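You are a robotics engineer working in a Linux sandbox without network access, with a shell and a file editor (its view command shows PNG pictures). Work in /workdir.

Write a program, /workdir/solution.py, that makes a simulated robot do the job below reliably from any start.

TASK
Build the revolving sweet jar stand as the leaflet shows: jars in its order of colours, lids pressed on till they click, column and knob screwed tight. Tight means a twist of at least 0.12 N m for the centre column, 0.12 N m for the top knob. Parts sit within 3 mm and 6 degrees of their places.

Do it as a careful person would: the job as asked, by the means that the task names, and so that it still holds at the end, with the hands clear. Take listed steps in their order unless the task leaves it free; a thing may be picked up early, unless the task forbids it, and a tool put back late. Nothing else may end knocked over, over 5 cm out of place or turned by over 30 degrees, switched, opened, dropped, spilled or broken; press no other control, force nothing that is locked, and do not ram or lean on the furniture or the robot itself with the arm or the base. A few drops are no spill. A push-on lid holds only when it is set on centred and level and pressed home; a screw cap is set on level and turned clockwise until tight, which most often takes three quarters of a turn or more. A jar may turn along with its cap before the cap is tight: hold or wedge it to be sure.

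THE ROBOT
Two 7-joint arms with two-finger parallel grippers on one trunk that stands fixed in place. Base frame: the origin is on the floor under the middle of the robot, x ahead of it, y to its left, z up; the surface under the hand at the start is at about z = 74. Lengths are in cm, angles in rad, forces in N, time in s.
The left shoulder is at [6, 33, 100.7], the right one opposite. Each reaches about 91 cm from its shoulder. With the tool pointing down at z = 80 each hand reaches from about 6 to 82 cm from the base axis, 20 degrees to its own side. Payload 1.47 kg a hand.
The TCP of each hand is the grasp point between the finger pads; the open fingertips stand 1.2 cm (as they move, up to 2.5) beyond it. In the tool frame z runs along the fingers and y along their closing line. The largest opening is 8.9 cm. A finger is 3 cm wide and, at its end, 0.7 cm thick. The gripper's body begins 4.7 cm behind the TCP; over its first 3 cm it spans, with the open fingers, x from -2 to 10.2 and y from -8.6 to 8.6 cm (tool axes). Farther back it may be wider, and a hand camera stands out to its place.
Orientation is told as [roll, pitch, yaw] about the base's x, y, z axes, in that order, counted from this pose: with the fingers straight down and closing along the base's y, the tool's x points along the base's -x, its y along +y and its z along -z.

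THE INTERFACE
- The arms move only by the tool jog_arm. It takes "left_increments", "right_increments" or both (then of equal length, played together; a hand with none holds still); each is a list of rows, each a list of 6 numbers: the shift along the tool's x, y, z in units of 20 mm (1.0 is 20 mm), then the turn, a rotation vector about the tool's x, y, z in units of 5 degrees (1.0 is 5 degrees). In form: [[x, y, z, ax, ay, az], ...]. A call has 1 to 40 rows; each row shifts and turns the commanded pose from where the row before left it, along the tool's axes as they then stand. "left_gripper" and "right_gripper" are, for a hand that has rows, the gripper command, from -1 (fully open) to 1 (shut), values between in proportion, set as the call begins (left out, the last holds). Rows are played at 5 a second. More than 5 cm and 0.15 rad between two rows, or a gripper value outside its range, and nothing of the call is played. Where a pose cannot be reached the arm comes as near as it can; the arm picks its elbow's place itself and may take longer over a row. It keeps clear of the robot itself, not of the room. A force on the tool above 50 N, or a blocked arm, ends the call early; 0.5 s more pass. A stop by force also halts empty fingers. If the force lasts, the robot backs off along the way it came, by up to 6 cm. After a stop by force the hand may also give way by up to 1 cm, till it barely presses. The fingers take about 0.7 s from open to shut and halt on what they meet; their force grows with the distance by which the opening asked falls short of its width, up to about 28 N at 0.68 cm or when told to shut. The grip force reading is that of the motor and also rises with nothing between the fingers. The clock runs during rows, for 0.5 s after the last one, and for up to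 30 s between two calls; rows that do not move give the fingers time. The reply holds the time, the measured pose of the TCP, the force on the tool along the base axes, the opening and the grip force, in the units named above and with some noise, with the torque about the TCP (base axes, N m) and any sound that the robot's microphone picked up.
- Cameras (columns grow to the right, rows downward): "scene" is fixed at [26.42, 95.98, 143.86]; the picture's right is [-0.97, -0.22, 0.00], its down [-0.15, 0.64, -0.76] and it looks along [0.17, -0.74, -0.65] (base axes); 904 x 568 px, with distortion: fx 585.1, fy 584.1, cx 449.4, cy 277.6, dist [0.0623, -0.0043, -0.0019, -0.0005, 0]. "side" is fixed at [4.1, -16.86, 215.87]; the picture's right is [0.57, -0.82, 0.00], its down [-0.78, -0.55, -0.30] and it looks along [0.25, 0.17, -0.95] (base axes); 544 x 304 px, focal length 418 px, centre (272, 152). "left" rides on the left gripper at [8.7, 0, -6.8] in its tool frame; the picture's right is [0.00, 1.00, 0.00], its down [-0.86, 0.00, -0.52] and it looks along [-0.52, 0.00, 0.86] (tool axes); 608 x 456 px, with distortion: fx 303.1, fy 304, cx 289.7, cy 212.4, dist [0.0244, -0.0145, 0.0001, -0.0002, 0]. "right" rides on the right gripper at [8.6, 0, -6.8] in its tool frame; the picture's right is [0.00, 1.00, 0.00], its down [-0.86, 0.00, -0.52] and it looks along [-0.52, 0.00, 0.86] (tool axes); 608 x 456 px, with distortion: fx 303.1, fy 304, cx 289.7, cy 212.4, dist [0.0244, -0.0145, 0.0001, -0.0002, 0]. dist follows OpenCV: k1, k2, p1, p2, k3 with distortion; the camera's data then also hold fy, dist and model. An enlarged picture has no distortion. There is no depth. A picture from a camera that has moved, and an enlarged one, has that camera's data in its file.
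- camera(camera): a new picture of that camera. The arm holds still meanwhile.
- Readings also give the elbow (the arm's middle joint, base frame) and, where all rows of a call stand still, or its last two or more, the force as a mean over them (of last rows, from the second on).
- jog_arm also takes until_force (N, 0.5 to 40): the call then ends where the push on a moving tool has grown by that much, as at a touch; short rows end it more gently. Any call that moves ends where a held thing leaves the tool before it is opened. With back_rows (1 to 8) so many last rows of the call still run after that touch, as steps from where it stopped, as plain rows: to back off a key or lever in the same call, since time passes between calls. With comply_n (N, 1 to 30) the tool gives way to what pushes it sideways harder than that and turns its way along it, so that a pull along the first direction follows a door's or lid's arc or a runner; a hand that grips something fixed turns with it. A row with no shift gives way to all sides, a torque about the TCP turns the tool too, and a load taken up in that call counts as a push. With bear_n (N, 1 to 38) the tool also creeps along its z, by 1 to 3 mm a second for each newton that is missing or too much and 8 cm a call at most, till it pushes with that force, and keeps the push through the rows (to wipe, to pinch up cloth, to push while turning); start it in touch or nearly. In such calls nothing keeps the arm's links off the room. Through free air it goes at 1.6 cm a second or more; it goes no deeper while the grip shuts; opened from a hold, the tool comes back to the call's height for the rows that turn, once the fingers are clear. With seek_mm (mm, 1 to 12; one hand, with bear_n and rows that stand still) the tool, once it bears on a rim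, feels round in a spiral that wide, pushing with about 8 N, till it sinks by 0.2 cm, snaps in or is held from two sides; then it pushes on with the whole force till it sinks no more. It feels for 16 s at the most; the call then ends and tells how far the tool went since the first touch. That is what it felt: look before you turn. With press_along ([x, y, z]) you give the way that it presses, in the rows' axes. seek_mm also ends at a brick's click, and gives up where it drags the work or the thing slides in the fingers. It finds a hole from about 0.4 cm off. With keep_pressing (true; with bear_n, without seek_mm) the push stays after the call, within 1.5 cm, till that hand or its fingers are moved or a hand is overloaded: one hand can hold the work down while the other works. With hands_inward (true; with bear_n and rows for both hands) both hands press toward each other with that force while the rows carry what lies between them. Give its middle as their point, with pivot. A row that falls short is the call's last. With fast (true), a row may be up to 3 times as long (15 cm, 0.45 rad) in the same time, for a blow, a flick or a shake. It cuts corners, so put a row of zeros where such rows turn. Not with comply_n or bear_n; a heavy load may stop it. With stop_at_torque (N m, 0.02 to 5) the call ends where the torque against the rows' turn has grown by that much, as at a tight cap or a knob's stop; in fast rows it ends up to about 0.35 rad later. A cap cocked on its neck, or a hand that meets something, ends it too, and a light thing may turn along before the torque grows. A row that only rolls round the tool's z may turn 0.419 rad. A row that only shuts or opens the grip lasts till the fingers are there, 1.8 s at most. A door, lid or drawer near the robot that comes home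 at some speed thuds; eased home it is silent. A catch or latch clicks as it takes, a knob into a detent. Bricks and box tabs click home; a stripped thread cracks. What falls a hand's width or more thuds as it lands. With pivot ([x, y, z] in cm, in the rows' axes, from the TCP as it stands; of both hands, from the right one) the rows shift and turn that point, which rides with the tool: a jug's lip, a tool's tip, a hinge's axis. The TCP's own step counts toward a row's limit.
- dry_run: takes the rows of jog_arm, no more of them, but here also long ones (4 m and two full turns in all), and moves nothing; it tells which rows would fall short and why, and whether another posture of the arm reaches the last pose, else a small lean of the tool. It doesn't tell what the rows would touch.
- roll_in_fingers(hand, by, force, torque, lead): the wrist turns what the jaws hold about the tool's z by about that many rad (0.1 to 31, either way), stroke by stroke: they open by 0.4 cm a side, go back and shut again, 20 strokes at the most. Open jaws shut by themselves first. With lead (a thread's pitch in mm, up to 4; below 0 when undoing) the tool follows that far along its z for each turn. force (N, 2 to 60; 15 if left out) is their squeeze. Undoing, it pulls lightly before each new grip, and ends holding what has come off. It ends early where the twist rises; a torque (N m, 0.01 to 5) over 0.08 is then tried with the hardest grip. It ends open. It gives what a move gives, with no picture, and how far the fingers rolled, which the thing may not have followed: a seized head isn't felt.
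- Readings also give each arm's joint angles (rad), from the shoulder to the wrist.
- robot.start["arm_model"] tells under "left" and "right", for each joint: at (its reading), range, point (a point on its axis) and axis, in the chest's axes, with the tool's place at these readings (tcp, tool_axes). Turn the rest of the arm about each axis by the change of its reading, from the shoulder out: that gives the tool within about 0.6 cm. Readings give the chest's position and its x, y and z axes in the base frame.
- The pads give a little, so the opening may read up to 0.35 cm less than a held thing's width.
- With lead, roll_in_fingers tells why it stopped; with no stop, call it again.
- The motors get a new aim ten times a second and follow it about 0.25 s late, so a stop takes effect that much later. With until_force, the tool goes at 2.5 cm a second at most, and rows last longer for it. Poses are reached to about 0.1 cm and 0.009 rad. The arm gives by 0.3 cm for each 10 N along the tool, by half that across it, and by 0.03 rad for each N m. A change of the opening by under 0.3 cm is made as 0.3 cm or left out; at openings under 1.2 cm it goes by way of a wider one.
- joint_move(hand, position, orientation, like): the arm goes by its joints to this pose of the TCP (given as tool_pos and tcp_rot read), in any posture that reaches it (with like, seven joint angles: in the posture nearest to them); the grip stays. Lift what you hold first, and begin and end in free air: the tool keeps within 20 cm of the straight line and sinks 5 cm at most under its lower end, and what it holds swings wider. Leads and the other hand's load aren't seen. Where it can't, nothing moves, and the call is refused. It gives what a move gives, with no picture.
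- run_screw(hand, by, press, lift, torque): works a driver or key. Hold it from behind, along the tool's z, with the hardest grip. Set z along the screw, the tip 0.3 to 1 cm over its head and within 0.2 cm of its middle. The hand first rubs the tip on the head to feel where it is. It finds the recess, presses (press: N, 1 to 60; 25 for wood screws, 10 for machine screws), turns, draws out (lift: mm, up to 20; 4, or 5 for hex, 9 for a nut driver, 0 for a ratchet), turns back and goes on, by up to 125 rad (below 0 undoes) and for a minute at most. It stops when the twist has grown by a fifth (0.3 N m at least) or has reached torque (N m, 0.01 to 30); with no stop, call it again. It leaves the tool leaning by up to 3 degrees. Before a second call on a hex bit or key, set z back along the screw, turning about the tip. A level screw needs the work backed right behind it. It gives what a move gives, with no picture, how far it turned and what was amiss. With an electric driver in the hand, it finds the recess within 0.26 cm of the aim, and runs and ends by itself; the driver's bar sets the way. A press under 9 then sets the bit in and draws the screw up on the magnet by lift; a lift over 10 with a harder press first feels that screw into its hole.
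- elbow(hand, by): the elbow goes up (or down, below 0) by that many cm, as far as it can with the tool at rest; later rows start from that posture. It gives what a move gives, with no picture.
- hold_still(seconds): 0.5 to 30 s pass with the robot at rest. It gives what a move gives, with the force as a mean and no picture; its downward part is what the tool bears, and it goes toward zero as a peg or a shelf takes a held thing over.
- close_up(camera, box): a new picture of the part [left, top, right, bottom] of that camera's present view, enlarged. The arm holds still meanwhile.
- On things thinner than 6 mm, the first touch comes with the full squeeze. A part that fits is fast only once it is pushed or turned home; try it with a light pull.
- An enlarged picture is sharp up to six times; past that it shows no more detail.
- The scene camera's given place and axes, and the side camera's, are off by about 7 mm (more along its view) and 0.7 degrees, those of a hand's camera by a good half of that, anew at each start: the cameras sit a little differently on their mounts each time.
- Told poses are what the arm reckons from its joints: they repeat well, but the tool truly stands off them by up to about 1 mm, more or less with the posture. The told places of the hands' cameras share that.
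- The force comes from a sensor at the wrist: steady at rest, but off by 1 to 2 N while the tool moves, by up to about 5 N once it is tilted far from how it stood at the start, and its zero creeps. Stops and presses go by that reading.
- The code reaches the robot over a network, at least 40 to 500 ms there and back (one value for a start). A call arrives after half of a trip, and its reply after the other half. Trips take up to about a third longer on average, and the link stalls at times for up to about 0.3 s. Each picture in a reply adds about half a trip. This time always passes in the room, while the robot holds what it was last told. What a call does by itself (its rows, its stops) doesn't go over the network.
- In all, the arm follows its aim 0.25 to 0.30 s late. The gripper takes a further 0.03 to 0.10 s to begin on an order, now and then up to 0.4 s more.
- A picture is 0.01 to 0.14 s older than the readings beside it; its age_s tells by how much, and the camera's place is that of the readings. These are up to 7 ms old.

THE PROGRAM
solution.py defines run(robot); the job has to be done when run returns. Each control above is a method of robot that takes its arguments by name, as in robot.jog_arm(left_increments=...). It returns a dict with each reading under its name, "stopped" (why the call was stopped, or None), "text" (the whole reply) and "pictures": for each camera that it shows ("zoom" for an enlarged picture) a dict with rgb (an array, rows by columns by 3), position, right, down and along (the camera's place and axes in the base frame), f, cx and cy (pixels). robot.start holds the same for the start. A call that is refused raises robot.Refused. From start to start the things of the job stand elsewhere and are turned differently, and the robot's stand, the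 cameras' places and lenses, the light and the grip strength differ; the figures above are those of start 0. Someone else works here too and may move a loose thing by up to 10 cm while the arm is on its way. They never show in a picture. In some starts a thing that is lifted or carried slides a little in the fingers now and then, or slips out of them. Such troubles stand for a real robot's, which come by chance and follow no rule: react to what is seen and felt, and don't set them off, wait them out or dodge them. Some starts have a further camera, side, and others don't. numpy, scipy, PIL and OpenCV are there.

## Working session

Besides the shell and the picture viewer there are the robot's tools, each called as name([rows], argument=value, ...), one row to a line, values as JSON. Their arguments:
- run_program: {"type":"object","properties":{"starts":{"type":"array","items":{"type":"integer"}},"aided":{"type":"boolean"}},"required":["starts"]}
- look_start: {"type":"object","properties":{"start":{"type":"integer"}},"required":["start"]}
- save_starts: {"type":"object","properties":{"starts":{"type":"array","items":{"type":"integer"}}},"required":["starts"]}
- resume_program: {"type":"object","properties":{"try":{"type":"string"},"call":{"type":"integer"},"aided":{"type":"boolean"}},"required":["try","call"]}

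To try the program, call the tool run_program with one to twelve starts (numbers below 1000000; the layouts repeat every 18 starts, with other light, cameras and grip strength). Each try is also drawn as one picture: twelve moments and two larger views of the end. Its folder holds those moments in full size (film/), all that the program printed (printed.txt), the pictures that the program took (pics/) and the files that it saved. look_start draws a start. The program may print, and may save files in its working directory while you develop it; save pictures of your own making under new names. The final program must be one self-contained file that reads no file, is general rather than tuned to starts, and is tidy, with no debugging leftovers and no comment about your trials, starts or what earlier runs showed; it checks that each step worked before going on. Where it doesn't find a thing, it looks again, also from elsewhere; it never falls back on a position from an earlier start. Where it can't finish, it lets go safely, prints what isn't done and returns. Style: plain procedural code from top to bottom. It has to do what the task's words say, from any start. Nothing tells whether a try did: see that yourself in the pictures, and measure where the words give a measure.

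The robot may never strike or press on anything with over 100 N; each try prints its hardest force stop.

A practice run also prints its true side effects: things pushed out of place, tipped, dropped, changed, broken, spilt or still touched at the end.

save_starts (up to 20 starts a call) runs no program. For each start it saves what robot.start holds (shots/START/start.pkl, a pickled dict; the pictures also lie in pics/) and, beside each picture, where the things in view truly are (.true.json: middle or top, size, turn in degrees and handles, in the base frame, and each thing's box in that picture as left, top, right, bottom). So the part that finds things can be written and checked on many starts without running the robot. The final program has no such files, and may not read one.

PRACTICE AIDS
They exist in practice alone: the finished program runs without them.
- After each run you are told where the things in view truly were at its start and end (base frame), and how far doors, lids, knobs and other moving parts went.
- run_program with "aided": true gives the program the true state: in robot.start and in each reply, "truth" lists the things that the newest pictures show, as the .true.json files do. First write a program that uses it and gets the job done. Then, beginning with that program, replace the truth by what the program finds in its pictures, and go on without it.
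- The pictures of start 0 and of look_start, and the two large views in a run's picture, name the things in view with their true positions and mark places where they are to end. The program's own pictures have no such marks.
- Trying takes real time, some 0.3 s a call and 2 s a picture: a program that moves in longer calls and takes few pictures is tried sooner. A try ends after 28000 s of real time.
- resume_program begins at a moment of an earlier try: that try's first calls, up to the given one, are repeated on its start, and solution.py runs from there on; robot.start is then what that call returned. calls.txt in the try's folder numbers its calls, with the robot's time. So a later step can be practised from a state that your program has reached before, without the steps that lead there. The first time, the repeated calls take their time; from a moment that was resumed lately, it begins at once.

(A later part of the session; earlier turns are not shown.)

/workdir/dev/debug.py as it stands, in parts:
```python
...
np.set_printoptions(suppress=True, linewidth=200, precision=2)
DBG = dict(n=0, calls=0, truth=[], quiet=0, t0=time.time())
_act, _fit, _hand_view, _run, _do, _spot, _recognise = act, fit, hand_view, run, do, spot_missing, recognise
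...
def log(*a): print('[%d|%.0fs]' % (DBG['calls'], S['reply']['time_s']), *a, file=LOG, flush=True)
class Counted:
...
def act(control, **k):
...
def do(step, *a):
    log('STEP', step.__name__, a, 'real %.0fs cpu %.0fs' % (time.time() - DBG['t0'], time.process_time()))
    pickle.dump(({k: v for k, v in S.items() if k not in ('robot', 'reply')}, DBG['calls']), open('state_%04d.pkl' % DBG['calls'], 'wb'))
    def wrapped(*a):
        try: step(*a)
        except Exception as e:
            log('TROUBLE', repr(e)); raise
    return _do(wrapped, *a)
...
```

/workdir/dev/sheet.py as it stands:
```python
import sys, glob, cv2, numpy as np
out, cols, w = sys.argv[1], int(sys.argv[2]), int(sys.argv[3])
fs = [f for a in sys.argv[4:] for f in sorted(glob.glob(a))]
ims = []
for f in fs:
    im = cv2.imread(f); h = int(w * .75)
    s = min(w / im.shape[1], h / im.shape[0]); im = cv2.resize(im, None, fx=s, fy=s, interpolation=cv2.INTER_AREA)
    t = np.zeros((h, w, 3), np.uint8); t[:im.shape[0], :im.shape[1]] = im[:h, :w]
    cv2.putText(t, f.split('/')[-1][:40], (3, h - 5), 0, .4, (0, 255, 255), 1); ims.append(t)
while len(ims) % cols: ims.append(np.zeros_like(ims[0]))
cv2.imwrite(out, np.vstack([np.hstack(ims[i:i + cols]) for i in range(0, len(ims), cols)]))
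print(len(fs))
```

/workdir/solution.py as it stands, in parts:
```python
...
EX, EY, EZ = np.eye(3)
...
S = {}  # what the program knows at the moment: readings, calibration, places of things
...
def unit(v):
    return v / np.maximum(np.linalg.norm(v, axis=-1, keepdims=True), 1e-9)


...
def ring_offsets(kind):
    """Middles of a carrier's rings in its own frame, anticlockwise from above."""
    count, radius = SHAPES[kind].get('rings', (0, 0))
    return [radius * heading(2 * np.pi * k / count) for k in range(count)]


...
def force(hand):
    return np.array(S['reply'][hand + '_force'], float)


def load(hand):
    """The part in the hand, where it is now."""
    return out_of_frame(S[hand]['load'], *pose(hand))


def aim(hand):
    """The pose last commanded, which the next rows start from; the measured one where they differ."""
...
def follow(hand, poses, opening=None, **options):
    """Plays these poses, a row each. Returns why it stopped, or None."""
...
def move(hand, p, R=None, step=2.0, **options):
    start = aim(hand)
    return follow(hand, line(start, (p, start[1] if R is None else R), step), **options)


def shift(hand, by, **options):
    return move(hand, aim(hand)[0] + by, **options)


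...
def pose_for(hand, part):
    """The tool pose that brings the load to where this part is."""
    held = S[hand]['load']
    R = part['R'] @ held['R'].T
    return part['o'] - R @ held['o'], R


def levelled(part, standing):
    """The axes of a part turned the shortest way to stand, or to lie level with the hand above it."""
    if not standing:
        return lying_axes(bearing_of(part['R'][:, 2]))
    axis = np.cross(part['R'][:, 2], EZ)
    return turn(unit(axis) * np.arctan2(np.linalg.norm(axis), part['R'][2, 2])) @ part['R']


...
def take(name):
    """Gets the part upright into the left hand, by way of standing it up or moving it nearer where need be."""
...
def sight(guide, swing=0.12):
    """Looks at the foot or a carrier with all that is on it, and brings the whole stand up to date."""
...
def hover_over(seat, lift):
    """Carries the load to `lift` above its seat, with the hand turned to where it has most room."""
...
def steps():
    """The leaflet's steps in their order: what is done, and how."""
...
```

```bash
cd /workdir; cut -c1-230 runs/017_start0/log.txt | head -120
```

```text
[0|0s] STEP survey () real 0s cpu 0s
[2|8s] jog_ l 35  [37.59, 50.23, 109.95] [0.005, -0.002, -2.141] F [-0.6, -0.2, -0.3] gap 8.88 q7 0.76/0.50 el 129/130 
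[4|16s] jog_ r 39 {'gripper': -1.0} [46.02, -35.08, 108.03] [0.0, -0.004, 1.576] F [0.2, 0.1, 0.1] gap 8.88 q7 1.64/1.51 el 130/130 
[10|21s] jog_ r 14 {'gripper': -1.0} [47.97, -11.02, 108.06] [0.002, -0.002, 1.575] F [0.0, -0.1, -0.1] gap 8.88 q7 2.05/2.05 el 130/130 
[13|26s] jog_ r 21  [37.66, -50.32, 110.08] [0.003, -0.003, 2.145] F [0.1, 0.1, -0.1] gap 8.88 q7 0.82/0.50 el 128/130 
[15|30s] jog_ l 13 {'gripper': -1.0} [44.04, 70.97, 107.87] [-0.003, 0.0, -1.576] F [-0.2, 0.2, -0.2] gap 8.88 q7 0.60/0.78 el 127/128 
[21|34s] jog_ l 15 {'gripper': -1.0} [48.05, 44.91, 108.04] [0.004, -0.003, -1.567] F [-0.3, -0.1, -0.1] gap 8.88 q7 1.39/1.29 el 130/130 
[24|38s] jog_ l 14 {'gripper': -1.0} [47.91, 20.98, 107.98] [0.002, 0.0, -1.574] F [0.0, -0.3, -0.2] gap 8.88 q7 1.90/1.85 el 130/130 
[25|38s] SPOTTED foot 46,17 0.82 | large carrier 47,39 0.77 | small carrier 57,-11 0.83 | red jar 50,62 0.46 | yellow jar 43,-11 0.57 | green jar 41,55 0.57 | purple jar 30,-33 0.57 | orange jar 31,38 0.56 | blue jar 54,-30 0.51 |
[25|38s] STEP find_foot () real 62s cpu 27s
[27|69s] jog_ l 19  [46.37, 16.6, 89.97] [-0.001, -0.007, 2.763] F [-0.2, -0.1, -0.3] gap 8.88 q7 0.02/0.01 el 130/130 
[28|69s] fit f001_c28_foot o [46.39 16.57 74.  ] d [0.08 0.01 0.  ] axis [0. 0. 1.] yaw 0.0 score 0.92 ERR [-0.11  0.07  0.  ] tilt 0 yaw -102.0
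[29|69s] fit f002_c29_foot o [46.38 16.57 74.  ] d [-0.01 -0.   -0.  ] axis [0. 0. 1.] yaw 0.0 score 0.93 ERR [-0.12  0.07 -0.  ] tilt 0 yaw -102.0
[29|69s] STEP add_bearing ('lower bearing',) real 82s cpu 27s
[31|74s] jog_ l 15 {'gripper': -0.04} [66.65, 22.97, 82.73] [0.002, 0.0, -2.361] F [-0.1, -0.3, 0.3] gap 4.61 q7 0.70/0.94 el 120/121 
[32|74s] fit f003_c32_bearing o [66.84 23.03 74.  ] d [ 0.22 -0.06  0.  ] axis [0. 0. 1.] yaw 0.0 score 0.84 ERR [-0.06  0.03 -0.  ] tilt 0 yaw -74.0
[32|74s] GRIP bearing 2 left [0.79 0.   0.  ] build cost 0.42
[33|75s] jog_ l 1  [66.8, 23.04, 82.61] [0.0, 0.0, -2.361] F [-0.5, -0.4, 0.2] gap 4.61 q7 0.70/0.94 el 120/121 
[34|78s] jog_ l 12 {'until_force': 5} [66.83, 23.01, 76.54] [0.002, 0.0, -2.361] F [0.0, -0.1, -0.2] gap 4.61 q7 0.68/0.94 el 118/119 
[35|79s] jog_ l 1 {'gripper': 1.0} [66.82, 23.0, 76.57] [0.002, 0.0, -2.353] F [-0.5, -1.0, 0.4] gap 2.88 q7 0.68/0.95 el 118/119 
[36|81s] jog_ l 3  [66.84, 23.01, 79.66] [0.002, 0.0, -2.353] F [-0.2, -0.1, -0.4] gap 2.88 q7 0.68/0.95 el 119/120 
[38|86s] jog_ l 20  [46.34, 16.65, 86.52] [0.003, 0.002, -2.009] F [-0.3, -0.3, -0.1] gap 2.88 q7 1.50/1.52 el 130/130 
[39|86s] fit f004_c39_bearing o [46.24 16.55 83.8 ] d [-0.12 -0.14 -0.14] axis [0.01 0.02 1.  ] yaw 19.7 score 0.61 ERR [-0.16 -0.04 -0.2 ] tilt 0 yaw -54.0
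[40|86s] fit f005_c40_foot o [46.35 16.56 74.  ] d [-0.03 -0.01  0.  ] axis [0. 0. 1.] yaw 0.0 score 0.94 ERR [-0.15  0.06 -0.  ] tilt 0 yaw -102.0
[41|87s] jog_ l 1  [46.5, 16.56, 86.53] [0.0, 0.026, -2.009] F [-0.1, 0.1, -0.2] gap 2.88 q7 1.53/1.55 el 130/130 
[42|93s] jog_ l 26 {'until_force': 4} [46.41, 16.53, 79.07] [0.005, 0.03, -2.007] F [-0.6, -0.6, 0.6] gap 2.8 q7 1.38/1.58 el 128/128 ["stopped in row 26 (left hand): the force on the tool changed by as much as was asked; the comm
[43|94s] jog_ l 1 {'gripper': -0.08} [46.41, 16.54, 79.06] [0.005, 0.03, -2.007] F [-0.4, -0.5, 0.4] gap 4.76 q7 1.38/1.58 el 128/128 
[44|96s] jog_ l 5  [46.42, 16.57, 88.13] [0.007, 0.029, -2.007] F [-0.2, -0.3, 0.3] gap 4.8 q7 1.56/1.56 el 130/130 
[45|96s] fit f006_c45_foot o [46.39 16.57 74.  ] d [0.04 0.   0.  ] axis [0. 0. 1.] yaw 0.0 score 0.74 ERR [-0.11  0.07 -0.  ] tilt 0 yaw -102.0
[45|96s] STEP add_carrier ('large carrier',) real 110s cpu 28s
[47|100s] jog_ l 14 {'gripper': 0.05} [47.26, 39.07, 86.84] [0.002, 0.0, 3.14] F [-0.2, -0.7, 0.5] gap 4.2 q7 -0.11/-0.15 el 130/130 
[48|100s] fit f007_c48_largecarrier o [47.42 39.13 74.  ] d [0.16 0.06 0.  ] axis [0. 0. 1.] yaw 38.6 score 0.89 ERR [-0.08  0.03 -0.  ] tilt 0 yaw -96.0
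[48|100s] GRIP large carrier left [0. 0. 0.] build cost 1.01
[49|101s] jog_ l 1  [47.45, 39.11, 86.84] [0.002, 0.0, -3.142] F [-0.6, -0.5, 0.5] gap 4.2 q7 -0.11/-0.15 el 130/130 
[50|105s] jog_ l 18 {'until_force': 5} [47.42, 39.15, 77.81] [0.002, 0.0, 3.141] F [-0.4, 0.1, 0.1] gap 4.2 q7 -0.45/-0.15 el 128/129 
[51|107s] jog_ l 1 {'gripper': 1.0} [47.42, 39.14, 77.83] [0.002, 0.0, -3.142] F [-0.8, -0.4, 0.2] gap 2.56 q7 -0.45/-0.15 el 128/129 
[52|108s] jog_ l 3  [47.42, 39.09, 80.82] [0.002, 0.0, 3.142] F [-0.2, -0.5, -3.0] gap 2.56 q7 -0.33/-0.15 el 129/129 
[54|113s] jog_ l 18  [46.44, 16.53, 88.02] [0.004, 0.0, 2.792] F [0.1, -0.4, -3.0] gap 2.56 q7 0.03/0.03 el 130/130 
[55|113s] fit f008_c55_largecarrier o [46.43 16.54 84.16] d [-0.01  0.03 -0.02] axis [ 0.01 -0.    1.  ] yaw 18.6 score 0.80 ERR [ 0.05  0.04 -0.04] tilt 0 yaw -117.0
[56|114s] jog_ l 1  [46.35, 16.53, 88.0] [-0.002, 0.007, 2.792] F [0.1, 0.0, -3.0] gap 2.56 q7 0.04/0.04 el 130/130 
[57|119s] jog_ l 24 {'until_force': 4} [46.35, 16.55, 81.2] [-0.002, 0.005, 2.792] F [-0.2, -0.2, -2.6] gap 2.56 q7 -0.11/0.04 el 129/129 ["stopped in row 24 (left hand): the force on the tool changed by as much as was asked; the 
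[58|120s] jog_ l 1 {'gripper': -0.03} [46.36, 16.55, 81.21] [-0.002, 0.005, 2.792] F [-0.5, -0.2, 0.2] gap 4.52 q7 -0.11/0.04 el 129/129 
[59|122s] jog_ l 5  [46.29, 16.58, 91.24] [-0.002, 0.009, 2.79] F [-1.0, -0.3, -0.1] gap 4.52 q7 0.09/0.04 el 130/130 
[60|122s] fit f009_c60_largecarrier o [46.39 16.56 77.4 ] d [-0.   -0.01  0.  ] axis [ 0.01 -0.    1.  ] yaw 18.4 score 0.89 ERR [ 0.    0.06 -0.  ] tilt 0 yaw -117.0
[60|122s] STEP add_screw ('column', 'large carrier') real 141s cpu 29s
[62|126s] jog_ l 10 {'gripper': -0.08} [58.06, 21.02, 91.56] [0.0, 0.0, -2.88] F [-0.4, -0.1, 0.2] gap 4.84 q7 0.28/0.49 el 127/128 
[63|126s] fit f010_c63_column o [58.27 21.06 74.  ] d [0.15 0.05 0.  ] axis [0. 0. 1.] yaw 0.0 score 0.77 ERR [-0.03  0.06 -0.  ] tilt 0 yaw -90.0
[63|126s] recognise [58.27 21.06 74.  ] [0. 0. 1.] score 0.77
[63|126s] GRIP column left [0.26 0.   0.  ] build cost 0.47
[64|127s] jog_ l 1  [58.24, 21.06, 91.54] [0.0, 0.0, -2.882] F [-0.1, 0.2, -0.1] gap 4.84 q7 0.28/0.48 el 127/128 
[65|131s] jog_ l 18 {'until_force': 5} [58.24, 21.07, 82.63] [0.0, 0.0, -2.873] F [-0.1, -0.3, 0.1] gap 4.84 q7 0.21/0.49 el 125/126 
[66|132s] jog_ l 1 {'gripper': 1.0} [58.21, 21.08, 82.71] [0.0, 0.0, -2.873] F [-0.1, -0.2, -0.1] gap 3.12 q7 0.21/0.49 el 124/126 
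[67|134s] jog_ l 3  [58.25, 21.06, 85.69] [0.0, -0.002, -2.873] F [-0.4, -0.7, 0.6] gap 0.97 q7 0.23/0.49 el 125/127 ['stopped in row 3 (left hand): the held thing left the tool; the commanded pose is now the measured one']
[67|134s] TROUBLE Trouble('the column slipped out of the fingers')
[69|137s] jog_ l 12 {'gripper': -1.0} [59.55, 24.88, 100.95] [-0.002, 0.002, -1.861] F [-0.5, -0.3, 0.3] gap 8.83 q7 1.20/1.43 el 127/128 
[70|137s] SPOTTED column 58,21 0.79 MISSING []
[72|142s] jog_ l 12 {'gripper': -0.08} [58.19, 21.08, 91.64] [0.004, 0.0, -2.887] F [-0.2, 0.0, 0.0] gap 4.89 q7 0.28/0.47 el 127/128 
[73|142s] fit f011_c73_column o [58.3  21.12 74.  ] d [0.06 0.03 0.  ] axis [0. 0. 1.] yaw 0.0 score 0.74 ERR [-0.1   0.12 -0.  ] tilt 0 yaw -87.0
[73|142s] recognise [58.3  21.12 74.  ] [0. 0. 1.] score 0.74
[73|142s] GRIP column left [0.26 0.   0.  ] build cost 0.46
[74|143s] jog_ l 1  [58.31, 21.09, 91.57] [0.004, 0.0, -2.878] F [-0.5, -0.1, -0.2] gap 4.84 q7 0.28/0.48 el 127/128 
[75|147s] jog_ l 18 {'until_force': 5} [58.34, 21.1, 82.7] [0.002, 0.0, -2.878] F [0.0, 0.0, 0.1] gap 4.84 q7 0.19/0.48 el 124/126 
[76|149s] jog_ l 1 {'gripper': 1.0} [58.32, 21.12, 82.68] [0.002, 0.0, -2.878] F [0.0, -0.2, 0.2] gap 3.12 q7 0.19/0.48 el 124/126 
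[77|150s] jog_ l 3  [58.26, 21.11, 85.69] [0.004, 0.0, -2.878] F [-0.1, -0.2, -1.2] gap 3.12 q7 0.22/0.48 el 125/127 
[79|153s] jog_ l 12  [46.44, 16.5, 92.88] [0.004, 0.0, -2.878] F [-0.5, -0.5, -0.8] gap 3.12 q7 0.71/0.65 el 130/130 
[80|153s] fit f012_c80_column o [46.3  16.46 83.97] d [-0.13 -0.02 -0.23] axis [-0.  0.  1.] yaw 0.0 score 0.74 ERR [-0.11 -0.03 -0.23] tilt 0 yaw -87.0
[81|153s] fit f013_c81_largecarrier o [46.38 16.59 77.4 ] d [-0.01  0.03 -0.  ] axis [0.01 0.   1.  ] yaw 18.4 score 0.89 ERR [-0.01  0.09 -0.  ] tilt 0 yaw -117.0
[82|155s] jog_ l 1  [46.53, 16.63, 92.82] [0.004, 0.0, -2.878] F [-0.4, -0.1, -0.9] gap 3.12 q7 0.71/0.64 el 130/130 
[83|158s] jog_ l 11 {'until_force': 4} [46.48, 16.58, 89.61] [0.002, -0.002, -2.88] F [-1.8, -0.9, -1.8] gap 3.12 q7 0.66/0.64 el 130/130 ["stopped in row 11 (left hand): the force on the tool changed by as much as was asked; the 
[84|230s] roll l 0 {'by': 31, 'lead': 1.25, 'torque': 0.26, 'force': 15} [46.43, 16.51, 89.38] [0.007, -0.01, 1.15] F [-0.5, -0.6, -0.1] gap 4.63 q7 -1.59/-1.59 el 130/130 ['fingers rolled: 18.134', 'strokes: 8', 'stopped: the twi
[85|231s] jog_ l 1 {'gripper': -0.49} [46.43, 16.51, 89.38] [0.007, -0.01, 1.15] F [-0.4, -0.7, 0.1] gap 6.64 q7 -1.59/-1.59 el 130/130 
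[86|232s] jog_ l 5  [46.43, 16.5, 98.45] [0.005, -0.011, 1.15] F [0.3, -0.4, 0.0] gap 6.64 q7 -1.59/-1.59 el 130/130 
[87|232s] fit f014_c87_largecarrier o [46.35 16.53 77.4 ] d [-0.03 -0.06 -0.  ] axis [ 0. -0.  1.] yaw 18.5 score 0.92 ERR [-0.04  0.03 -0.  ] tilt 0 yaw -117.0
[87|232s] STEP add_jar ('red jar', 'large carrier', 0) real 269s cpu 32s
[89|238s] jog_ l 23 {'gripper': -0.53} [50.0, 61.64, 84.86] [-0.002, -0.004, -2.622] F [-0.3, -0.7, 0.1] gap 6.92 q7 -0.21/-0.06 el 126/127 
[90|238s] fit f015_c90_jar o [50.09 61.87 74.  ] d [0.13 0.28 0.  ] axis [0. 0. 1.] yaw 0.0 score 0.73 ERR [-0.11 -0.03 -0.  ] tilt 0 yaw 146.0
[90|238s] GRIP red jar left [0.52 0.   0.  ] build cost 0.62
[91|240s] jog_ l 1  [50.03, 61.86, 85.0] [0.002, 0.005, -2.613] F [-0.3, -0.5, 0.1] gap 6.92 q7 -0.21/-0.05 el 127/127 
[92|243s] jog_ l 13 {'until_force': 5} [50.08, 61.87, 78.82] [0.002, 0.005, -2.613] F [-0.3, -0.6, 0.3] gap 6.92 q7 -0.28/-0.06 el 124/125 
[93|244s] jog_ l 1 {'gripper': 1.0} [50.1, 61.87, 78.85] [0.002, 0.005, -2.613] F [-0.3, -0.4, 0.2] gap 5.12 q7 -0.28/-0.05 el 124/125 
[94|246s] jog_ l 3  [50.06, 61.85, 81.84] [0.002, 0.005, -2.614] F [-0.1, -0.5, -1.1] gap 5.12 q7 -0.25/-0.06 el 126/126 
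[96|252s] jog_ l 29  [52.06, 18.36, 85.94] [-0.002, 0.005, -2.787] F [-0.5, -0.4, -1.2] gap 5.12 q7 0.64/0.67 el 128/129 
[97|252s] fit f016_c97_jar o [51.91 18.38 81.04] d [-0.13 -0.   -0.05] axis [0.02 0.   1.  ] yaw -10.0 score 0.67 ERR [-0.13 -0.01  0.04] tilt 0 yaw 136.0
[98|252s] fit f017_c98_largecarrier o [46.4  16.59 77.4 ] d [0.04 0.06 0.  ] axis [-0.01 -0.    1.  ] yaw 18.4 score 0.87 ERR [-0.01  0.09 -0.  ] tilt 0 yaw -117.0
[99|254s] jog_ l 1  [52.18, 18.5, 85.88] [0.0, 0.021, -2.789] F [-0.4, -0.8, -1.2] gap 5.12 q7 0.65/0.67 el 129/129 
[100|257s] jog_ l 15 {'until_force': 4} [52.26, 18.5, 82.8] [0.009, 0.023, -2.789] F [1.4, -0.3, -1.6] gap 5.12 q7 0.62/0.67 el 128/128 ["stopped in row 12 (left hand): the force on the tool changed by as much as was asked; the co
[101|258s] jog_ l 1 {'gripper': -0.6} [52.28, 18.49, 82.83] [0.009, 0.021, -2.789] F [0.8, -0.7, 0.4] gap 7.15 q7 0.62/0.66 el 128/128 
[102|260s] jog_ l 4  [52.26, 18.47, 90.85] [0.009, 0.028, -2.789] F [0.0, -0.4, -0.1] gap 7.15 q7 0.65/0.67 el 129/129 
[103|260s] fit f018_c103_largecarrier o [46.39 16.54 77.4 ] d [-0.01 -0.06  0.  ] axis [0.02 0.01 1.  ] yaw 18.4 score 0.65 ERR [-0.08  0.05 -0.1 ] tilt 3 yaw -117.0
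[103|260s] STEP add_jar ('yellow jar', 'large carrier', 1) real 298s cpu 33s
[105|265s] jog_ l 19 {'gripper': -0.53} [42.64, -10.9, 84.79] [-0.005, 0.003, 3.142] F [0.0, -0.5, 0.9] gap 6.76 q7 0.92/0.88 el 124/125 
[106|265s] fit f019_c106_jar o [ 41.19 -12.96  74.  ] d [-1.4  -2.12  0.  ] axis [0. 0. 1.] yaw 0.0 score 0.33 ERR [ 2.69  1.94 -0.  ] tilt 0 yaw -87.0
[108|270s] jog_ l 20 {'gripper': -0.53} [41.19, -12.96, 84.9] [-0.003, 0.0, 1.045] F [0.3, -0.1, 0.3] gap 6.76 q7 -1.01/-1.18 el 124/124 
[109|270s] fit f020_c109_jar o [ 38.44 -14.04  74.  ] d [-2.75 -1.07  0.  ] axis [0. 0. 1.] yaw 0.0 score 0.18 ERR [ 0.74  1.76 -0.  ] tilt 0 yaw -86.0
[111|279s] jog_ l 36  [37.61, 50.25, 109.99] [0.0, -0.005, -2.145] F [0.0, 0.0, 0.2] gap 6.76 q7 0.56/0.49 el 130/130 
[113|285s] jog_ r 27 {'gripper': -1.0} [39.4, -9.28, 101.04] [-0.005, -0.002, -1.128] F [0.0, 0.0, -0.1] gap 8.88 q7 -1.22/-1.39 el 130/130 
[114|285s] SPOTTED yellow jar 38,-16 0.59 MISSING []
[116|292s] jog_ r 27  [37.76, -50.39, 109.8] [0.0, 0.0, 2.147] F [0.1, 0.0, 0.0] gap 8.88 q7 0.81/0.49 el 128/130 
[118|300s] jog_ l 39 {'gripper': -0.53} [37.6, -16.0, 85.14] [0.0, -0.002, 2.355] F [0.2, -0.6, 0.4] gap 6.76 q7 0.39/0.21 el 123/124 
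[119|300s] fit f021_c119_jar o [ 37.65 -15.7   74.  ] d [0.   0.32 0.  ] axis [0. 0. 1.] yaw 0.0 score 0.75 ERR [-0.05  0.1  -0.  ] tilt 0 yaw -86.0
[119|300s] GRIP yellow jar left [5.5 0.  0. ] build cost 0.43
[120|301s] jog_ l 1  [37.65, -15.74, 84.89] [0.0, -0.002, 2.355] F [-0.1, -0.4, 0.4] gap 6.76 q7 0.39/0.21 el 123/124 
[121|304s] jog_ l 13 {'until_force': 5} [37.6, -15.75, 78.74] [0.0, -0.002, 2.353] F [-0.6, -0.3, 0.1] gap 6.76 q7 0.42/0.21 el 121/122 
[122|306s] jog_ l 1 {'gripper': 1.0} [37.64, -15.76, 78.78] [0.0, -0.002, 2.355] F [-0.3, -0.5, 0.1] gap 5.17 q7 0.42/0.21 el 121/122 
[123|308s] jog_ l 3  [37.59, -15.71, 81.83] [0.0, -0.002, 2.355] F [-0.4, -0.5, -1.4] gap 5.17 q7 0.41/0.21 el 122/123 
[125|316s] jog_ l 35  [44.45, 22.49, 85.76] [0.004, 0.0, -1.314] F [-0.5, 0.1, -1.7] gap 5.17 q7 2.09/2.10 el 130/130 
[126|316s] fit f022_c126_jar o [44.44 22.34 81.  ] d [ 0.02 -0.11  0.02] axis [-0.01  0.02  1.  ] yaw 149.8 score 0.62 ERR [-0.09 -0.1  -0.01] tilt 0 yaw 64.0
[127|316s] fit f023_c127_largecarrier o [46.3  16.57 77.4 ] d [-0.09  0.03  0.  ] axis [ 0.05 -0.    1.  ] yaw 18.3 score 0.70 ERR [-0.13  0.06 -0.1 ] tilt 3 yaw -117.0
[128|317s] jog_ l 1  [44.46, 22.39, 85.79] [0.0, 0.012, -1.309] F [0.1, -0.6, -1.5] gap 5.17 q7 2.11/2.12 el 130/130 
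[129|320s] jog_ l 16 {'until_force': 4} [44.46, 22.38, 82.75] [0.002, 0.017, -1.309] F [0.6, -2.7, -1.6] gap 5.17 q7 2.13/2.13 el 130/130 ["stopped in row 13 (left hand): the force on the tool changed by as much as was asked; the 
[130|322s] jog_ l 1 {'gripper': -0.61} [44.44, 22.47, 82.75] [0.002, 0.017, -1.309] F [0.0, -0.5, 0.0] gap 7.15 q7 2.13/2.13 el 130/130 
[131|323s] jog_ l 4  [44.47, 22.44, 90.82] [-0.002, 0.019, -1.318] F [0.2, -0.8, 0.7] gap 7.2 q7 2.09/2.11 el 130/130 
[132|323s] fit f024_c132_largecarrier o [46.29 16.54 77.4 ] d [-0.01 -0.03 -0.  ] axis [0.03 0.03 1.  ] yaw 19.4 score 0.62 ERR [-0.18  0.08 -0.1 ] tilt 2 yaw -116.0
[132|323s] STEP add_jar ('green jar', 'large carrier', 2) real 358s cpu 35s
[134|328s] jog_ l 18 {'gripper': -0.53} [41.11, 55.37, 84.94] [-0.002, 0.004, -3.136] F [-0.2, -1.0, 0.1] gap 6.76 q7 -0.56/-0.56 el 130/130 
[135|328s] fit f025_c135_jar o [41.25 55.39 74.  ] d [-0.01  0.02  0.  ] axis [0. 0. 1.] yaw 0.0 score 0.76 ERR [-0.05 -0.01 -0.  ] tilt 0 yaw 166.0
[135|328s] GRIP green jar left [0. 0. 0.] build cost 0.94
[136|329s] jog_ l 1  [41.25, 55.36, 84.98] [0.002, -0.005, 3.136] F [0.0, -0.6, 0.1] gap 6.76 q7 -0.57/-0.57 el 130/130 
[137|332s] jog_ l 13 {'until_force': 5} [41.15, 55.4, 78.84] [0.002, -0.007, 3.138] F [-0.6, -0.5, 0.0] gap 6.76 q7 -0.65/-0.57 el 129/129 
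[138|334s] jog_ l 1 {'gripper': 1.0} [41.16, 55.39, 78.86] [0.002, -0.005, 3.138] F [-0.1, -0.3, 0.0] gap 5.12 q7 -0.65/-0.57 el 129/129 
```

```bash
cd /workdir && cut -c1-250 runs/017_start0/log.txt | sed -n 121,130p; echo; grep -n "STEP\|TROUBLE\|GRIP\|DRY" runs/017_start1/log.txt | cut -c1-200 | head -24; awk '/yellow jar/{f=1} f' runs/017_start1/log.txt | sed -n 1,1p | cut -c1-100; grep -A22 "STEP add_jar ('yellow" runs/017_start1/log.txt | cut -c1-220
```

```text
[139|336s] jog_ l 3  [41.19, 55.33, 81.84] [0.002, -0.005, 3.138] F [-0.2, -0.3, -1.4] gap 5.12 q7 -0.61/-0.57 el 130/129 
[141|338s] jog_ l 36  [41.25, 55.24, 101.39] [0.0, -0.009, 3.138] F [-0.4, -0.6, -0.1] gap 0.0 q7 -0.50/-0.56 el 130/130 ['heard: thud', 'stopped in row 8 (left hand): the held thing left the tool; the commanded pose is now the measured one']
[141|338s] TROUBLE Trouble('the green jar slipped out of the fingers')
[143|343s] jog_ l 20 {'gripper': -1.0} [39.45, 58.85, 101.06] [-0.002, 0.0, -1.079] F [-0.6, -0.4, 0.2] gap 8.88 q7 1.44/1.40 el 130/130 
[144|343s] SPOTTED  MISSING ['green jar']
[146|350s] jog_ l 27 {'gripper': -1.0} [43.68, 51.98, 101.06] [-0.005, 0.0, 2.202] F [-0.8, -0.3, -0.1] gap 8.88 q7 -1.34/-1.41 el 130/130 
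[147|350s] SPOTTED  MISSING ['green jar']
[149|355s] jog_ l 19  [37.63, 50.18, 110.04] [-0.002, 0.002, -2.136] F [-0.1, -0.4, 0.0] gap 8.88 q7 0.56/0.51 el 130/130 
[151|358s] jog_ r 12 {'gripper': -1.0} [45.9, -35.04, 108.08] [0.0, 0.0, 1.574] F [0.2, 0.0, -0.1] gap 8.88 q7 1.62/1.52 el 130/130 
[152|358s] SPOTTED  MISSING ['green jar']

1:[0|0s] STEP survey () real 0s cpu 0s
10:[25|41s] STEP find_foot () real 67s cpu 29s
14:[29|74s] STEP add_bearing ('lower bearing',) real 88s cpu 29s
17:[32|80s] GRIP bearing 2 left [1.05 0.   0.  ] build cost 0.48
30:[45|102s] STEP add_carrier ('large carrier',) real 118s cpu 30s
33:[48|107s] GRIP large carrier left [0.52 0.   0.  ] build cost 1.05
45:[60|131s] STEP add_screw ('column', 'large carrier') real 153s cpu 31s
49:[63|136s] GRIP column left [ 0.   -0.52  0.  ] stand up cost 1.09
63:[77|162s] GRIP column left [0. 0. 0.] build cost 0.38
77:[91|258s] STEP add_jar ('red jar', 'large carrier', 0) real 294s cpu 34s
80:[94|266s] GRIP red jar left [0. 0. 0.] build cost 0.82
94:[108|292s] STEP add_jar ('yellow jar', 'large carrier', 1) real 331s cpu 35s
97:[111|298s] GRIP yellow jar left [0. 0. 0.] build cost 0.89
119:[133|332s] TROUBLE Trouble('the yellow jar does not go into its place')
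128:[143|350s] GRIP yellow jar left [0. 0. 0.] build cost 0.38
150:[165|380s] TROUBLE Trouble('the yellow jar does not go into its place')
159:[175|398s] GRIP yellow jar left [0. 0. 0.] build cost 0.38
181:[197|430s] TROUBLE Trouble('the yellow jar does not go into its place')
190:[207|448s] GRIP yellow jar left [0. 0. 0.] build cost 0.38
212:[229|479s] TROUBLE Trouble('the yellow jar does not go into its place')
221:[239|497s] GRIP yellow jar left [0. 0. 0.] build cost 0.38
243:[261|528s] TROUBLE Trouble('the yellow jar does not go into its place')
244:[261|528s] STEP park ('left',) real 611s cpu 45s
[25|41s] SPOTTED foot 40,22 0.86 | large carrier 44,46 0.82 | small carrier 46,-1 0.79 | red jar 26,
[108|292s] STEP add_jar ('yellow jar', 'large carrier', 1) real 331s cpu 35s
[110|298s] jog_ l 25 {'gripper': -0.53} [27.97, -5.09, 84.85] [-0.005, 0.002, -3.141] F [0.3, 0.2, 0.7] gap 6.8 q7 0.62/1.05 el 127/130 
[111|298s] fit f020_c111_jar o [28.02 -5.1  73.98] d [0.06 0.01 0.  ] axis [0. 0. 1.] yaw 0.0 score 0.72 ERR [ 0.02  0.   -0.02] tilt 0 yaw -88.0
[111|298s] GRIP yellow jar left [0. 0. 0.] build cost 0.89
[112|300s] jog_ l 1  [28.07, -5.09, 84.82] [-0.003, 0.002, -3.141] F [0.2, 0.3, 0.6] gap 6.8 q7 0.62/1.05 el 127/130 
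[113|303s] jog_ l 13 {'until_force': 5} [28.0, -5.06, 78.81] [-0.003, 0.002, -3.14] F [0.3, 0.5, 0.6] gap 6.8 q7 0.52/1.05 el 125/128 
[114|305s] jog_ l 1 {'gripper': 1.0} [28.0, -5.07, 78.84] [-0.003, 0.002, -3.141] F [0.4, 0.2, 0.7] gap 5.21 q7 0.52/1.05 el 125/128 
[115|306s] jog_ l 3  [28.04, -5.1, 81.82] [-0.003, 0.001, 3.142] F [0.4, 0.2, -0.9] gap 5.21 q7 0.58/1.05 el 126/129 
[117|314s] jog_ l 32  [35.85, 26.01, 85.91] [-0.003, 0.005, -0.869] F [0.3, 0.5, -0.9] gap 5.21 q7 1.85/2.50 el 122/130 
[118|316s] elbo l 0 {'by': 7.45} [35.81, 25.97, 85.89] [-0.005, 0.005, -0.869] F [0.4, 0.6, -0.9] gap 5.21 q7 2.34/2.50 el 130/130 
[119|316s] fit f021_c119_jar o [35.84 25.9  81.09] d [ 0.04 -0.1   0.07] axis [-0.01  0.01  1.  ] yaw 130.2 score 0.59 ERR [ 0.12 -0.06  0.19] tilt 0 yaw 43.0
[120|316s] fit f022_c120_largecarrier o [40.14 21.72 77.38] d [-0.05 -0.02  0.  ] axis [ 0.02 -0.02  1.  ] yaw 46.6 score 0.61 ERR [ 0.07 -0.01 -0.02] tilt 2 yaw -89.0
[121|318s] jog_ l 1  [35.82, 25.94, 85.89] [-0.003, 0.016, -0.869] F [0.4, 0.3, -1.0] gap 5.21 q7 2.35/2.52 el 129/130 
[122|321s] jog_ l 15 {'until_force': 4} [35.75, 25.95, 83.11] [-0.003, 0.016, -0.867] F [0.7, 0.5, -0.7] gap 5.21 q7 2.21/2.52 el 129/130 ["stopped in row 10 (left hand): the force on the tool changed by as much as was a
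[123|322s] jog_ l 2  [35.72, 25.96, 86.05] [-0.003, 0.018, -0.869] F [0.1, 0.5, -1.0] gap 5.21 q7 2.16/2.52 el 128/130 
[124|322s] fit f023_c124_jar o [35.71 25.97 81.25] d [-0.01  0.02 -0.  ] axis [-0.  0.  1.] yaw 130.2 score 0.58 ERR [ 0.11 -0.03  0.15] tilt 1 yaw 43.0
[125|322s] fit f024_c125_largecarrier o [40.14 21.68 77.38] d [ 0.   -0.04 -0.  ] axis [ 0.02 -0.01  1.  ] yaw 46.5 score 0.58 ERR [ 0.07  0.07 -0.12] tilt 2 yaw -89.0
[126|324s] jog_ l 1  [35.71, 25.81, 86.09] [-0.002, 0.016, -0.869] F [0.5, 0.5, -0.9] gap 5.21 q7 2.17/2.52 el 128/130 
[127|326s] jog_ l 16 {'until_force': 4} [35.67, 25.93, 84.11] [-0.002, 0.025, -0.869] F [-1.6, 0.9, -1.4] gap 5.21 q7 2.17/2.53 el 129/130 ["stopped in row 6 (left hand): the force on the tool changed by as much as was a
[128|327s] jog_ l 1  [35.65, 25.9, 86.05] [-0.002, 0.025, -0.869] F [0.4, 0.3, -0.9] gap 5.21 q7 2.16/2.53 el 128/130 
[129|327s] fit f025_c129_jar o [35.63 25.94 81.25] d [ 0.  0. -0.] axis [ 0.   -0.01  1.  ] yaw 130.2 score 0.55 ERR [ 0.14 -0.08  0.15] tilt 1 yaw 43.0
[130|327s] fit f026_c130_largecarrier o [40.12 21.64 77.38] d [-0.03 -0.03  0.  ] axis [ 0.02 -0.    1.  ] yaw 46.2 score 0.63 ERR [ 0.05  0.04 -0.12] tilt 3 yaw -89.0
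[131|329s] jog_ l 1  [35.73, 25.78, 86.0] [-0.004, 0.018, -0.869] F [0.3, 0.2, -0.9] gap 5.21 q7 2.15/2.52 el 128/130 
```

View /workdir/runs/017_start0/film.png

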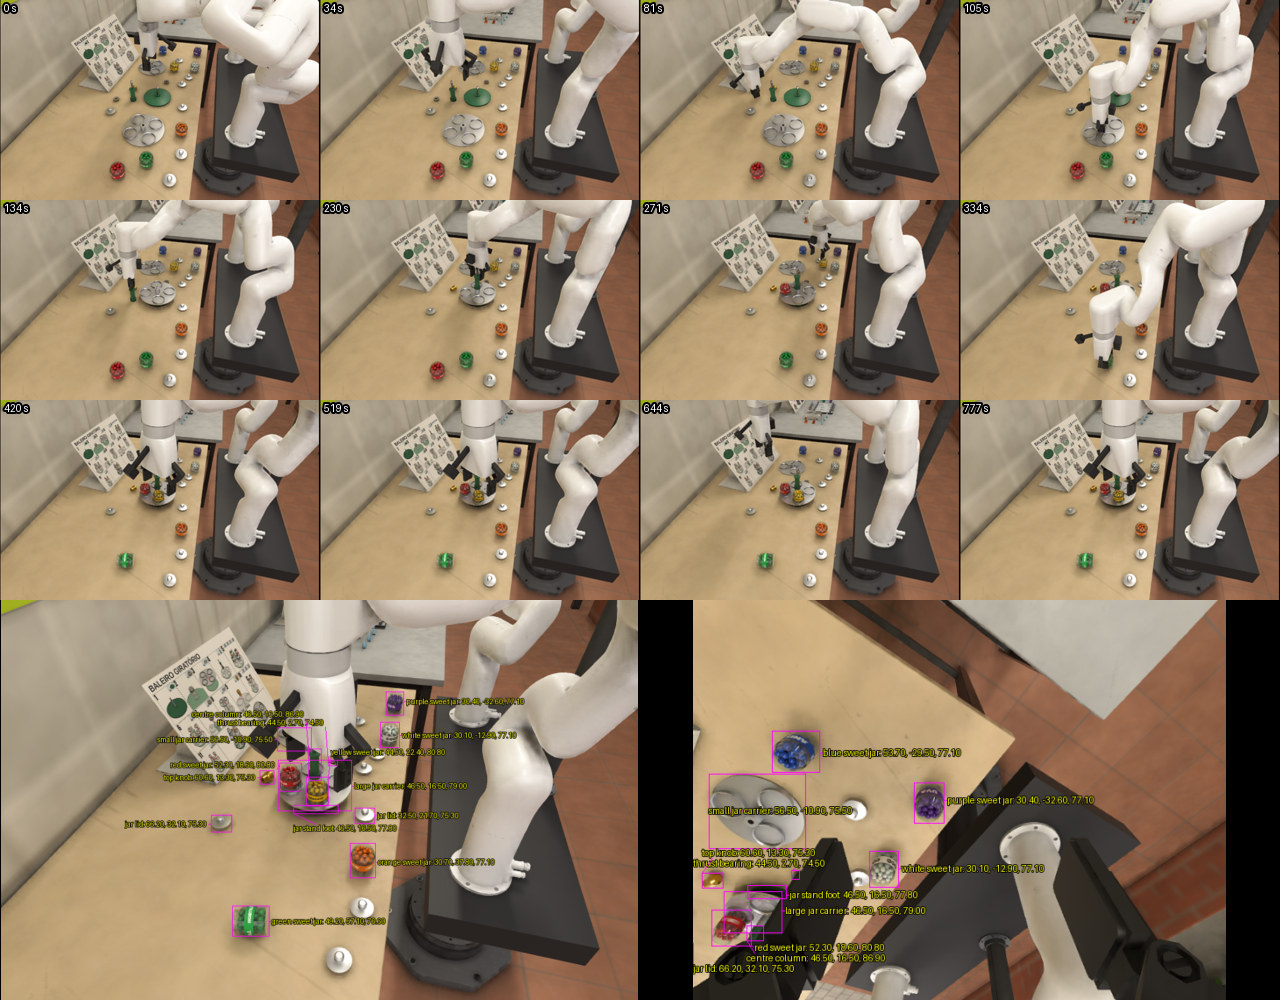

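```bash
cd /workdir && tail -4 runs/017_start0/log.txt | cut -c1-200; sed -n 105,112p runs/017_start1/calls.txt; cat > dev/mk.py <<'E'
"""mk.py [state.pkl [experiment.py]] -> solution.py"""
import sys,glob,base64,zlib
src=''.join(open(f).read() for f in sorted(glob.glob('/workdir/src/*.py')))+open('/workdir/dev/debug.py').read()
if len(sys.argv)>1:
    blob=base64.b85encode(zlib.compress(open(sys.argv[1],'rb').read())).decode()
    src+='''
import base64, zlib
def run(robot):
    state, calls, done = (pickle.loads(zlib.decompress(base64.b85decode(%r))) + (None,))[:3]
    S.clear(); S.update(state, robot=Counted(robot), reply=robot.start); DBG['calls'] = calls
    for k, v in (('clicked', False),): S.setdefault(k, v)
    S['reply'] = S['robot'].hold_still(seconds=0.5)
    resumed(done)
    log('END')
def resumed(done):
    to_do = steps()[done:]; DBG['step'] = done
    while to_do and do(*to_do[0][1:]): to_do.pop(0)
    print('left:', [t[0] for t in to_do])
'''%blob
    if len(sys.argv)>2: src+=open(sys.argv[2]).read()
open('/workdir/solution.py','w').write(src)
E
python3 - <<'E'
p='/workdir/dev/debug.py'; s=open(p).read()
s=s.replace("DBG['calls']), open('state_%04d.pkl' % DBG['calls'], 'wb'))","DBG['calls'], DBG['step']), open('state_%04d.pkl' % DBG['calls'], 'wb')); DBG['step'] += 1").replace("DBG = dict(n=0,","DBG = dict(step=0, n=0,")
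open(p,'w').write(s)
E
cat > dev/e12.py <<'E'
def ft(): return np.r_[force('left'), S['reply']['left_ft_torque']]
def resumed(done):
    carrier, ring = 'large carrier', 1
    def seat_of():
        base = S['things'][carrier]
        return base['o'] + base['R'] @ (ring_offsets(carrier)[ring] + 0.3 * EZ)
    take('yellow jar'); hover_over(seat_of(), 3.4); sight(carrier)
    axes = levelled(load('left'), True)
    out = unit((seat_of() - S['things'][carrier]['o']) * [1, 1, 0]); tan = np.cross(EZ, out)
    for off in (0 * out, .2 * out, -.2 * out, .35 * out, -.35 * out, .2 * tan, -.35 * tan, .5 * out):
        sight(carrier)
        seat = dict(o=seat_of() + off, R=axes); p, R = pose_for('left', seat)
        move('left', p + 2 * EZ, R); act('hold_still', hand='left', seconds=.5) if 0 else None
        follow('left', [aim('left')] * 3); zero = ft()
        for f in (4, 8, 14):
            move('left', p - .8 * EZ, step=.2, until_force=f)
            h0 = load('left')['o'] - seat_of()
            shift('left', -.15 * EZ); follow('left', [aim('left')] * 2); w = ft() - zero
            log('EXP off %.2f %.2f' % (off @ out, off @ tan), 'f', f, 'at %.2f %.2f %.2f' % (h0 @ out, h0 @ tan, h0[2]), 'F %.1f %.1f %.1f' % (w[:3] @ out, w[:3] @ tan, w[2]), 'T %.2f %.2f' % (w[3:] @ out, w[3:] @ tan))
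            if h0[2] < .1: break
        move('left', p + 3 * EZ)
E
python3 dev/mk.py runs/017_start1/state_0108.pkl dev/e12.py
```

```text
[415|773s] TROUBLE Trouble('the green jar was not found')
[415|773s] STEP park ('left',) real 749s cpu 50s
[417|777s] jog_ l 16  [37.49, 50.21, 110.06] [0.003, 0.002, -2.144] F [-0.3, -0.7, 0.8] gap 8.88 q7 0.64/0.50 el 129/130 
[417|777s] END real 752s
105 288.9 s jog_arm
106 290.1 s jog_arm
107 291.6 s jog_arm
108 291.9 s close_up
109 292.7 s dry_run
110 298.5 s jog_arm
111 298.7 s close_up
112 300.0 s jog_arm
```

resume_program(try="017_start1", call=108, aided=true)

```text
start 1: the program ran to its end; ended at 421 s after 89 calls; force stops 0; side effects: cj jar yellow is still touched; picture: runs/018_start1/film.png
truly, at the start (base frame, cm): jar stand foot middle [40.1, 21.6, 77.8], turned -93.0 degrees; thrust bearing middle [64.7, 35.5, 74.5], turned 47.0 degrees; large jar carrier middle [43.8, 46.4, 75.5], turned -89.0 degrees; red sweet jar middle [26.0, 75.2, 77.1], turned 38.0 degrees; yellow sweet jar middle [28.0, -5.1, 77.1], turned -88.0 degrees; green sweet jar middle [28.1, 49.2, 77.1], turned -69.0 degrees; purple sweet jar middle [44.7, -17.0, 77.1], turned 156.0 degrees; thrust bearing middle [55.7, -13.2, 74.5], turned 59.0 degrees; small jar carrier middle [46.2, -0.5, 75.5], turned -86.0 degrees; orange sweet jar middle [36.8, 61.8, 77.1], turned -47.0 degrees; blue sweet jar middle [31.1, -21.4, 77.1], turned -91.0 degrees; white sweet jar middle [45.0, -26.9, 77.1], turned 75.0 degrees; centre column middle [55.1, 21.0, 75.6], turned 74.0 degrees; top knob middle [61.4, -5.5, 75.3], turned 26.0 degrees; jar lid middle [65.1, 63.3, 75.3], turned 121.0 degrees; jar lid middle [26.4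, 39.6, 75.3], turned 20.0 degrees
truly, at the end (base frame, cm): jar stand foot middle [40.1, 21.6, 77.8], turned -94.0 degrees; thrust bearing middle [40.2, 21.6, 76.9], turned 45.0 degrees; large jar carrier middle [40.1, 21.7, 79.0], turned -88.0 degrees; red sweet jar middle [44.4, 26.2, 80.7], turned 89.0 degrees; yellow sweet jar middle [34.8, 26.6, 83.3], turned 43.0 degrees; green sweet jar middle [28.1, 49.2, 77.1], turned -69.0 degrees; purple sweet jar middle [44.7, -17.0, 77.1], turned 156.0 degrees; thrust bearing middle [55.7, -13.2, 74.5], turned 59.0 degrees; small jar carrier middle [46.2, -0.5, 75.5], turned -86.0 degrees; orange sweet jar middle [36.8, 61.8, 77.1], turned -47.0 degrees; blue sweet jar middle [31.1, -21.4, 77.1], turned -91.0 degrees; white sweet jar middle [45.0, -26.9, 77.1], turned 75.0 degrees; centre column middle [40.1, 21.6, 86.9], turned -107.0 degrees; top knob middle [61.4, -5.5, 75.3], turned 26.0 degrees; jar lid middle [65.1, 63.3, 75.3], turned 121.0 degrees; jar lid middle [26.4, 39.6, 75.3], turned 20.0 degrees
```

```bash
cd /workdir && grep "EXP\|fit" runs/018_start1/log.txt | cut -c1-200; python3 dev/sheet.py v/s.jpg 2 608 'runs/017_start1/f02[2]*.jpg' 'runs/017_start1/f021*.jpg' 'runs/017_start1/f019*.jpg' 'runs/017_start0/f004*.jpg'
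```

```text
[112|299s] fit f001_c112_jar o [28.   -5.08 73.98] d [0.04 0.03 0.  ] axis [0. 0. 1.] yaw 0.0 score 0.73 ERR [ 0.    0.02 -0.02] tilt 0 yaw -88.0
[120|317s] fit f002_c120_largecarrier o [40.14 21.7  77.38] d [-0.05 -0.04  0.  ] axis [ 0.02 -0.01  1.  ] yaw 46.6 score 0.61 ERR [ 0.07 -0.02 -0.02] tilt 2 yaw -89.0
[121|317s] fit f003_c121_largecarrier o [40.14 21.7  77.38] d [ 0. -0.  0.] axis [ 0.02 -0.01  1.  ] yaw 46.7 score 0.60 ERR [ 0.08 -0.02 -0.02] tilt 2 yaw -89.0
[126|326s] EXP off 0.00 0.00 f 4 at -0.04 -0.01 0.04 F -0.9 -0.1 3.1 T 0.02 0.07
[128|327s] fit f004_c128_largecarrier o [40.1  21.72 77.38] d [-0.04  0.02  0.  ] axis [ 0.03 -0.01  1.  ] yaw 47.1 score 0.63 ERR [ 0.05 -0.   -0.12] tilt 2 yaw -88.0
[133|335s] EXP off 0.20 -0.00 f 4 at 0.13 -0.05 0.43 F -2.6 0.1 2.6 T -0.00 0.09
[136|339s] EXP off 0.20 -0.00 f 8 at -0.00 -0.07 -0.09 F -3.7 0.4 2.9 T 0.07 0.17
[138|340s] fit f005_c138_largecarrier o [40.03 21.77 77.38] d [-0.07  0.05  0.  ] axis [ 0.06 -0.    1.  ] yaw 47.0 score 0.60 ERR [ 0.03  0.07 -0.02] tilt 2 yaw -88.0
[143|348s] EXP off -0.20 0.00 f 4 at -0.21 -0.06 1.17 F 0.5 -0.1 -0.5 T 0.01 -0.01
[146|353s] EXP off -0.20 0.00 f 8 at -0.23 -0.01 -0.21 F 0.9 0.2 3.8 T 0.03 0.16
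[148|354s] fit f006_c148_largecarrier o [40.04 21.73 77.38] d [ 0.01 -0.04  0.  ] axis [0.07 0.01 1.  ] yaw 47.1 score 0.61 ERR [ 0.05  0.04 -0.12] tilt 3 yaw -88.0
[153|362s] EXP off 0.35 -0.00 f 4 at 0.26 -0.05 0.49 F -3.1 -0.3 2.6 T 0.04 0.07
[156|366s] EXP off 0.35 -0.00 f 8 at -0.06 -0.05 -0.24 F 0.0 0.1 4.3 T 0.12 -0.08
[158|367s] fit f007_c158_largecarrier o [40.04 21.73 77.38] d [0. 0. 0.] axis [0.07 0.01 1.  ] yaw 46.7 score 0.61 ERR [ 0.05  0.05 -0.12] tilt 3 yaw -89.0
[163|374s] EXP off -0.35 0.00 f 4 at -0.39 -0.10 1.22 F -1.8 -0.4 3.9 T 0.03 0.04
[166|378s] EXP off -0.35 0.00 f 8 at -0.44 -0.04 1.11 F 1.1 1.2 4.7 T -0.08 0.31
[169|382s] EXP off -0.35 0.00 f 14 at -0.79 -0.16 0.86 F -1.6 -0.5 0.6 T 0.05 -0.12
[171|384s] fit f008_c171_largecarrier o [40.01 21.72 77.38] d [-0.03 -0.01  0.  ] axis [0.07 0.02 1.  ] yaw 47.1 score 0.63 ERR [ 0.03  0.04 -0.12] tilt 3 yaw -88.0
[176|392s] EXP off 0.00 0.20 f 4 at -0.08 0.18 -0.20 F -2.3 -0.4 3.4 T 0.08 0.15
[178|394s] fit f009_c178_largecarrier o [40.02 21.75 77.38] d [ 0.01  0.03 -0.  ] axis [0.07 0.01 1.  ] yaw 49.7 score 0.60 ERR [ 0.02  0.06 -0.12] tilt 2 yaw -86.0
[183|402s] EXP off -0.00 -0.35 f 4 at -0.06 -0.33 -0.24 F -0.4 -0.2 3.5 T 0.09 0.04
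[185|404s] fit f010_c185_largecarrier o [40.05 21.7  77.38] d [ 0.03 -0.05 -0.  ] axis [0.07 0.02 1.  ] yaw 47.0 score 0.62 ERR [ 0.05  0.13 -0.12] tilt 3 yaw -88.0
[190|412s] EXP off 0.50 -0.00 f 4 at 0.40 0.02 0.62 F -2.5 0.1 3.2 T -0.01 0.06
[193|416s] EXP off 0.50 -0.00 f 8 at 0.07 -0.04 0.11 F -0.6 0.1 0.7 T 0.00 0.03
[196|420s] EXP off 0.50 -0.00 f 14 at -0.01 -0.07 -0.26 F -4.9 0.6 12.6 T 0.05 -0.07
4
```

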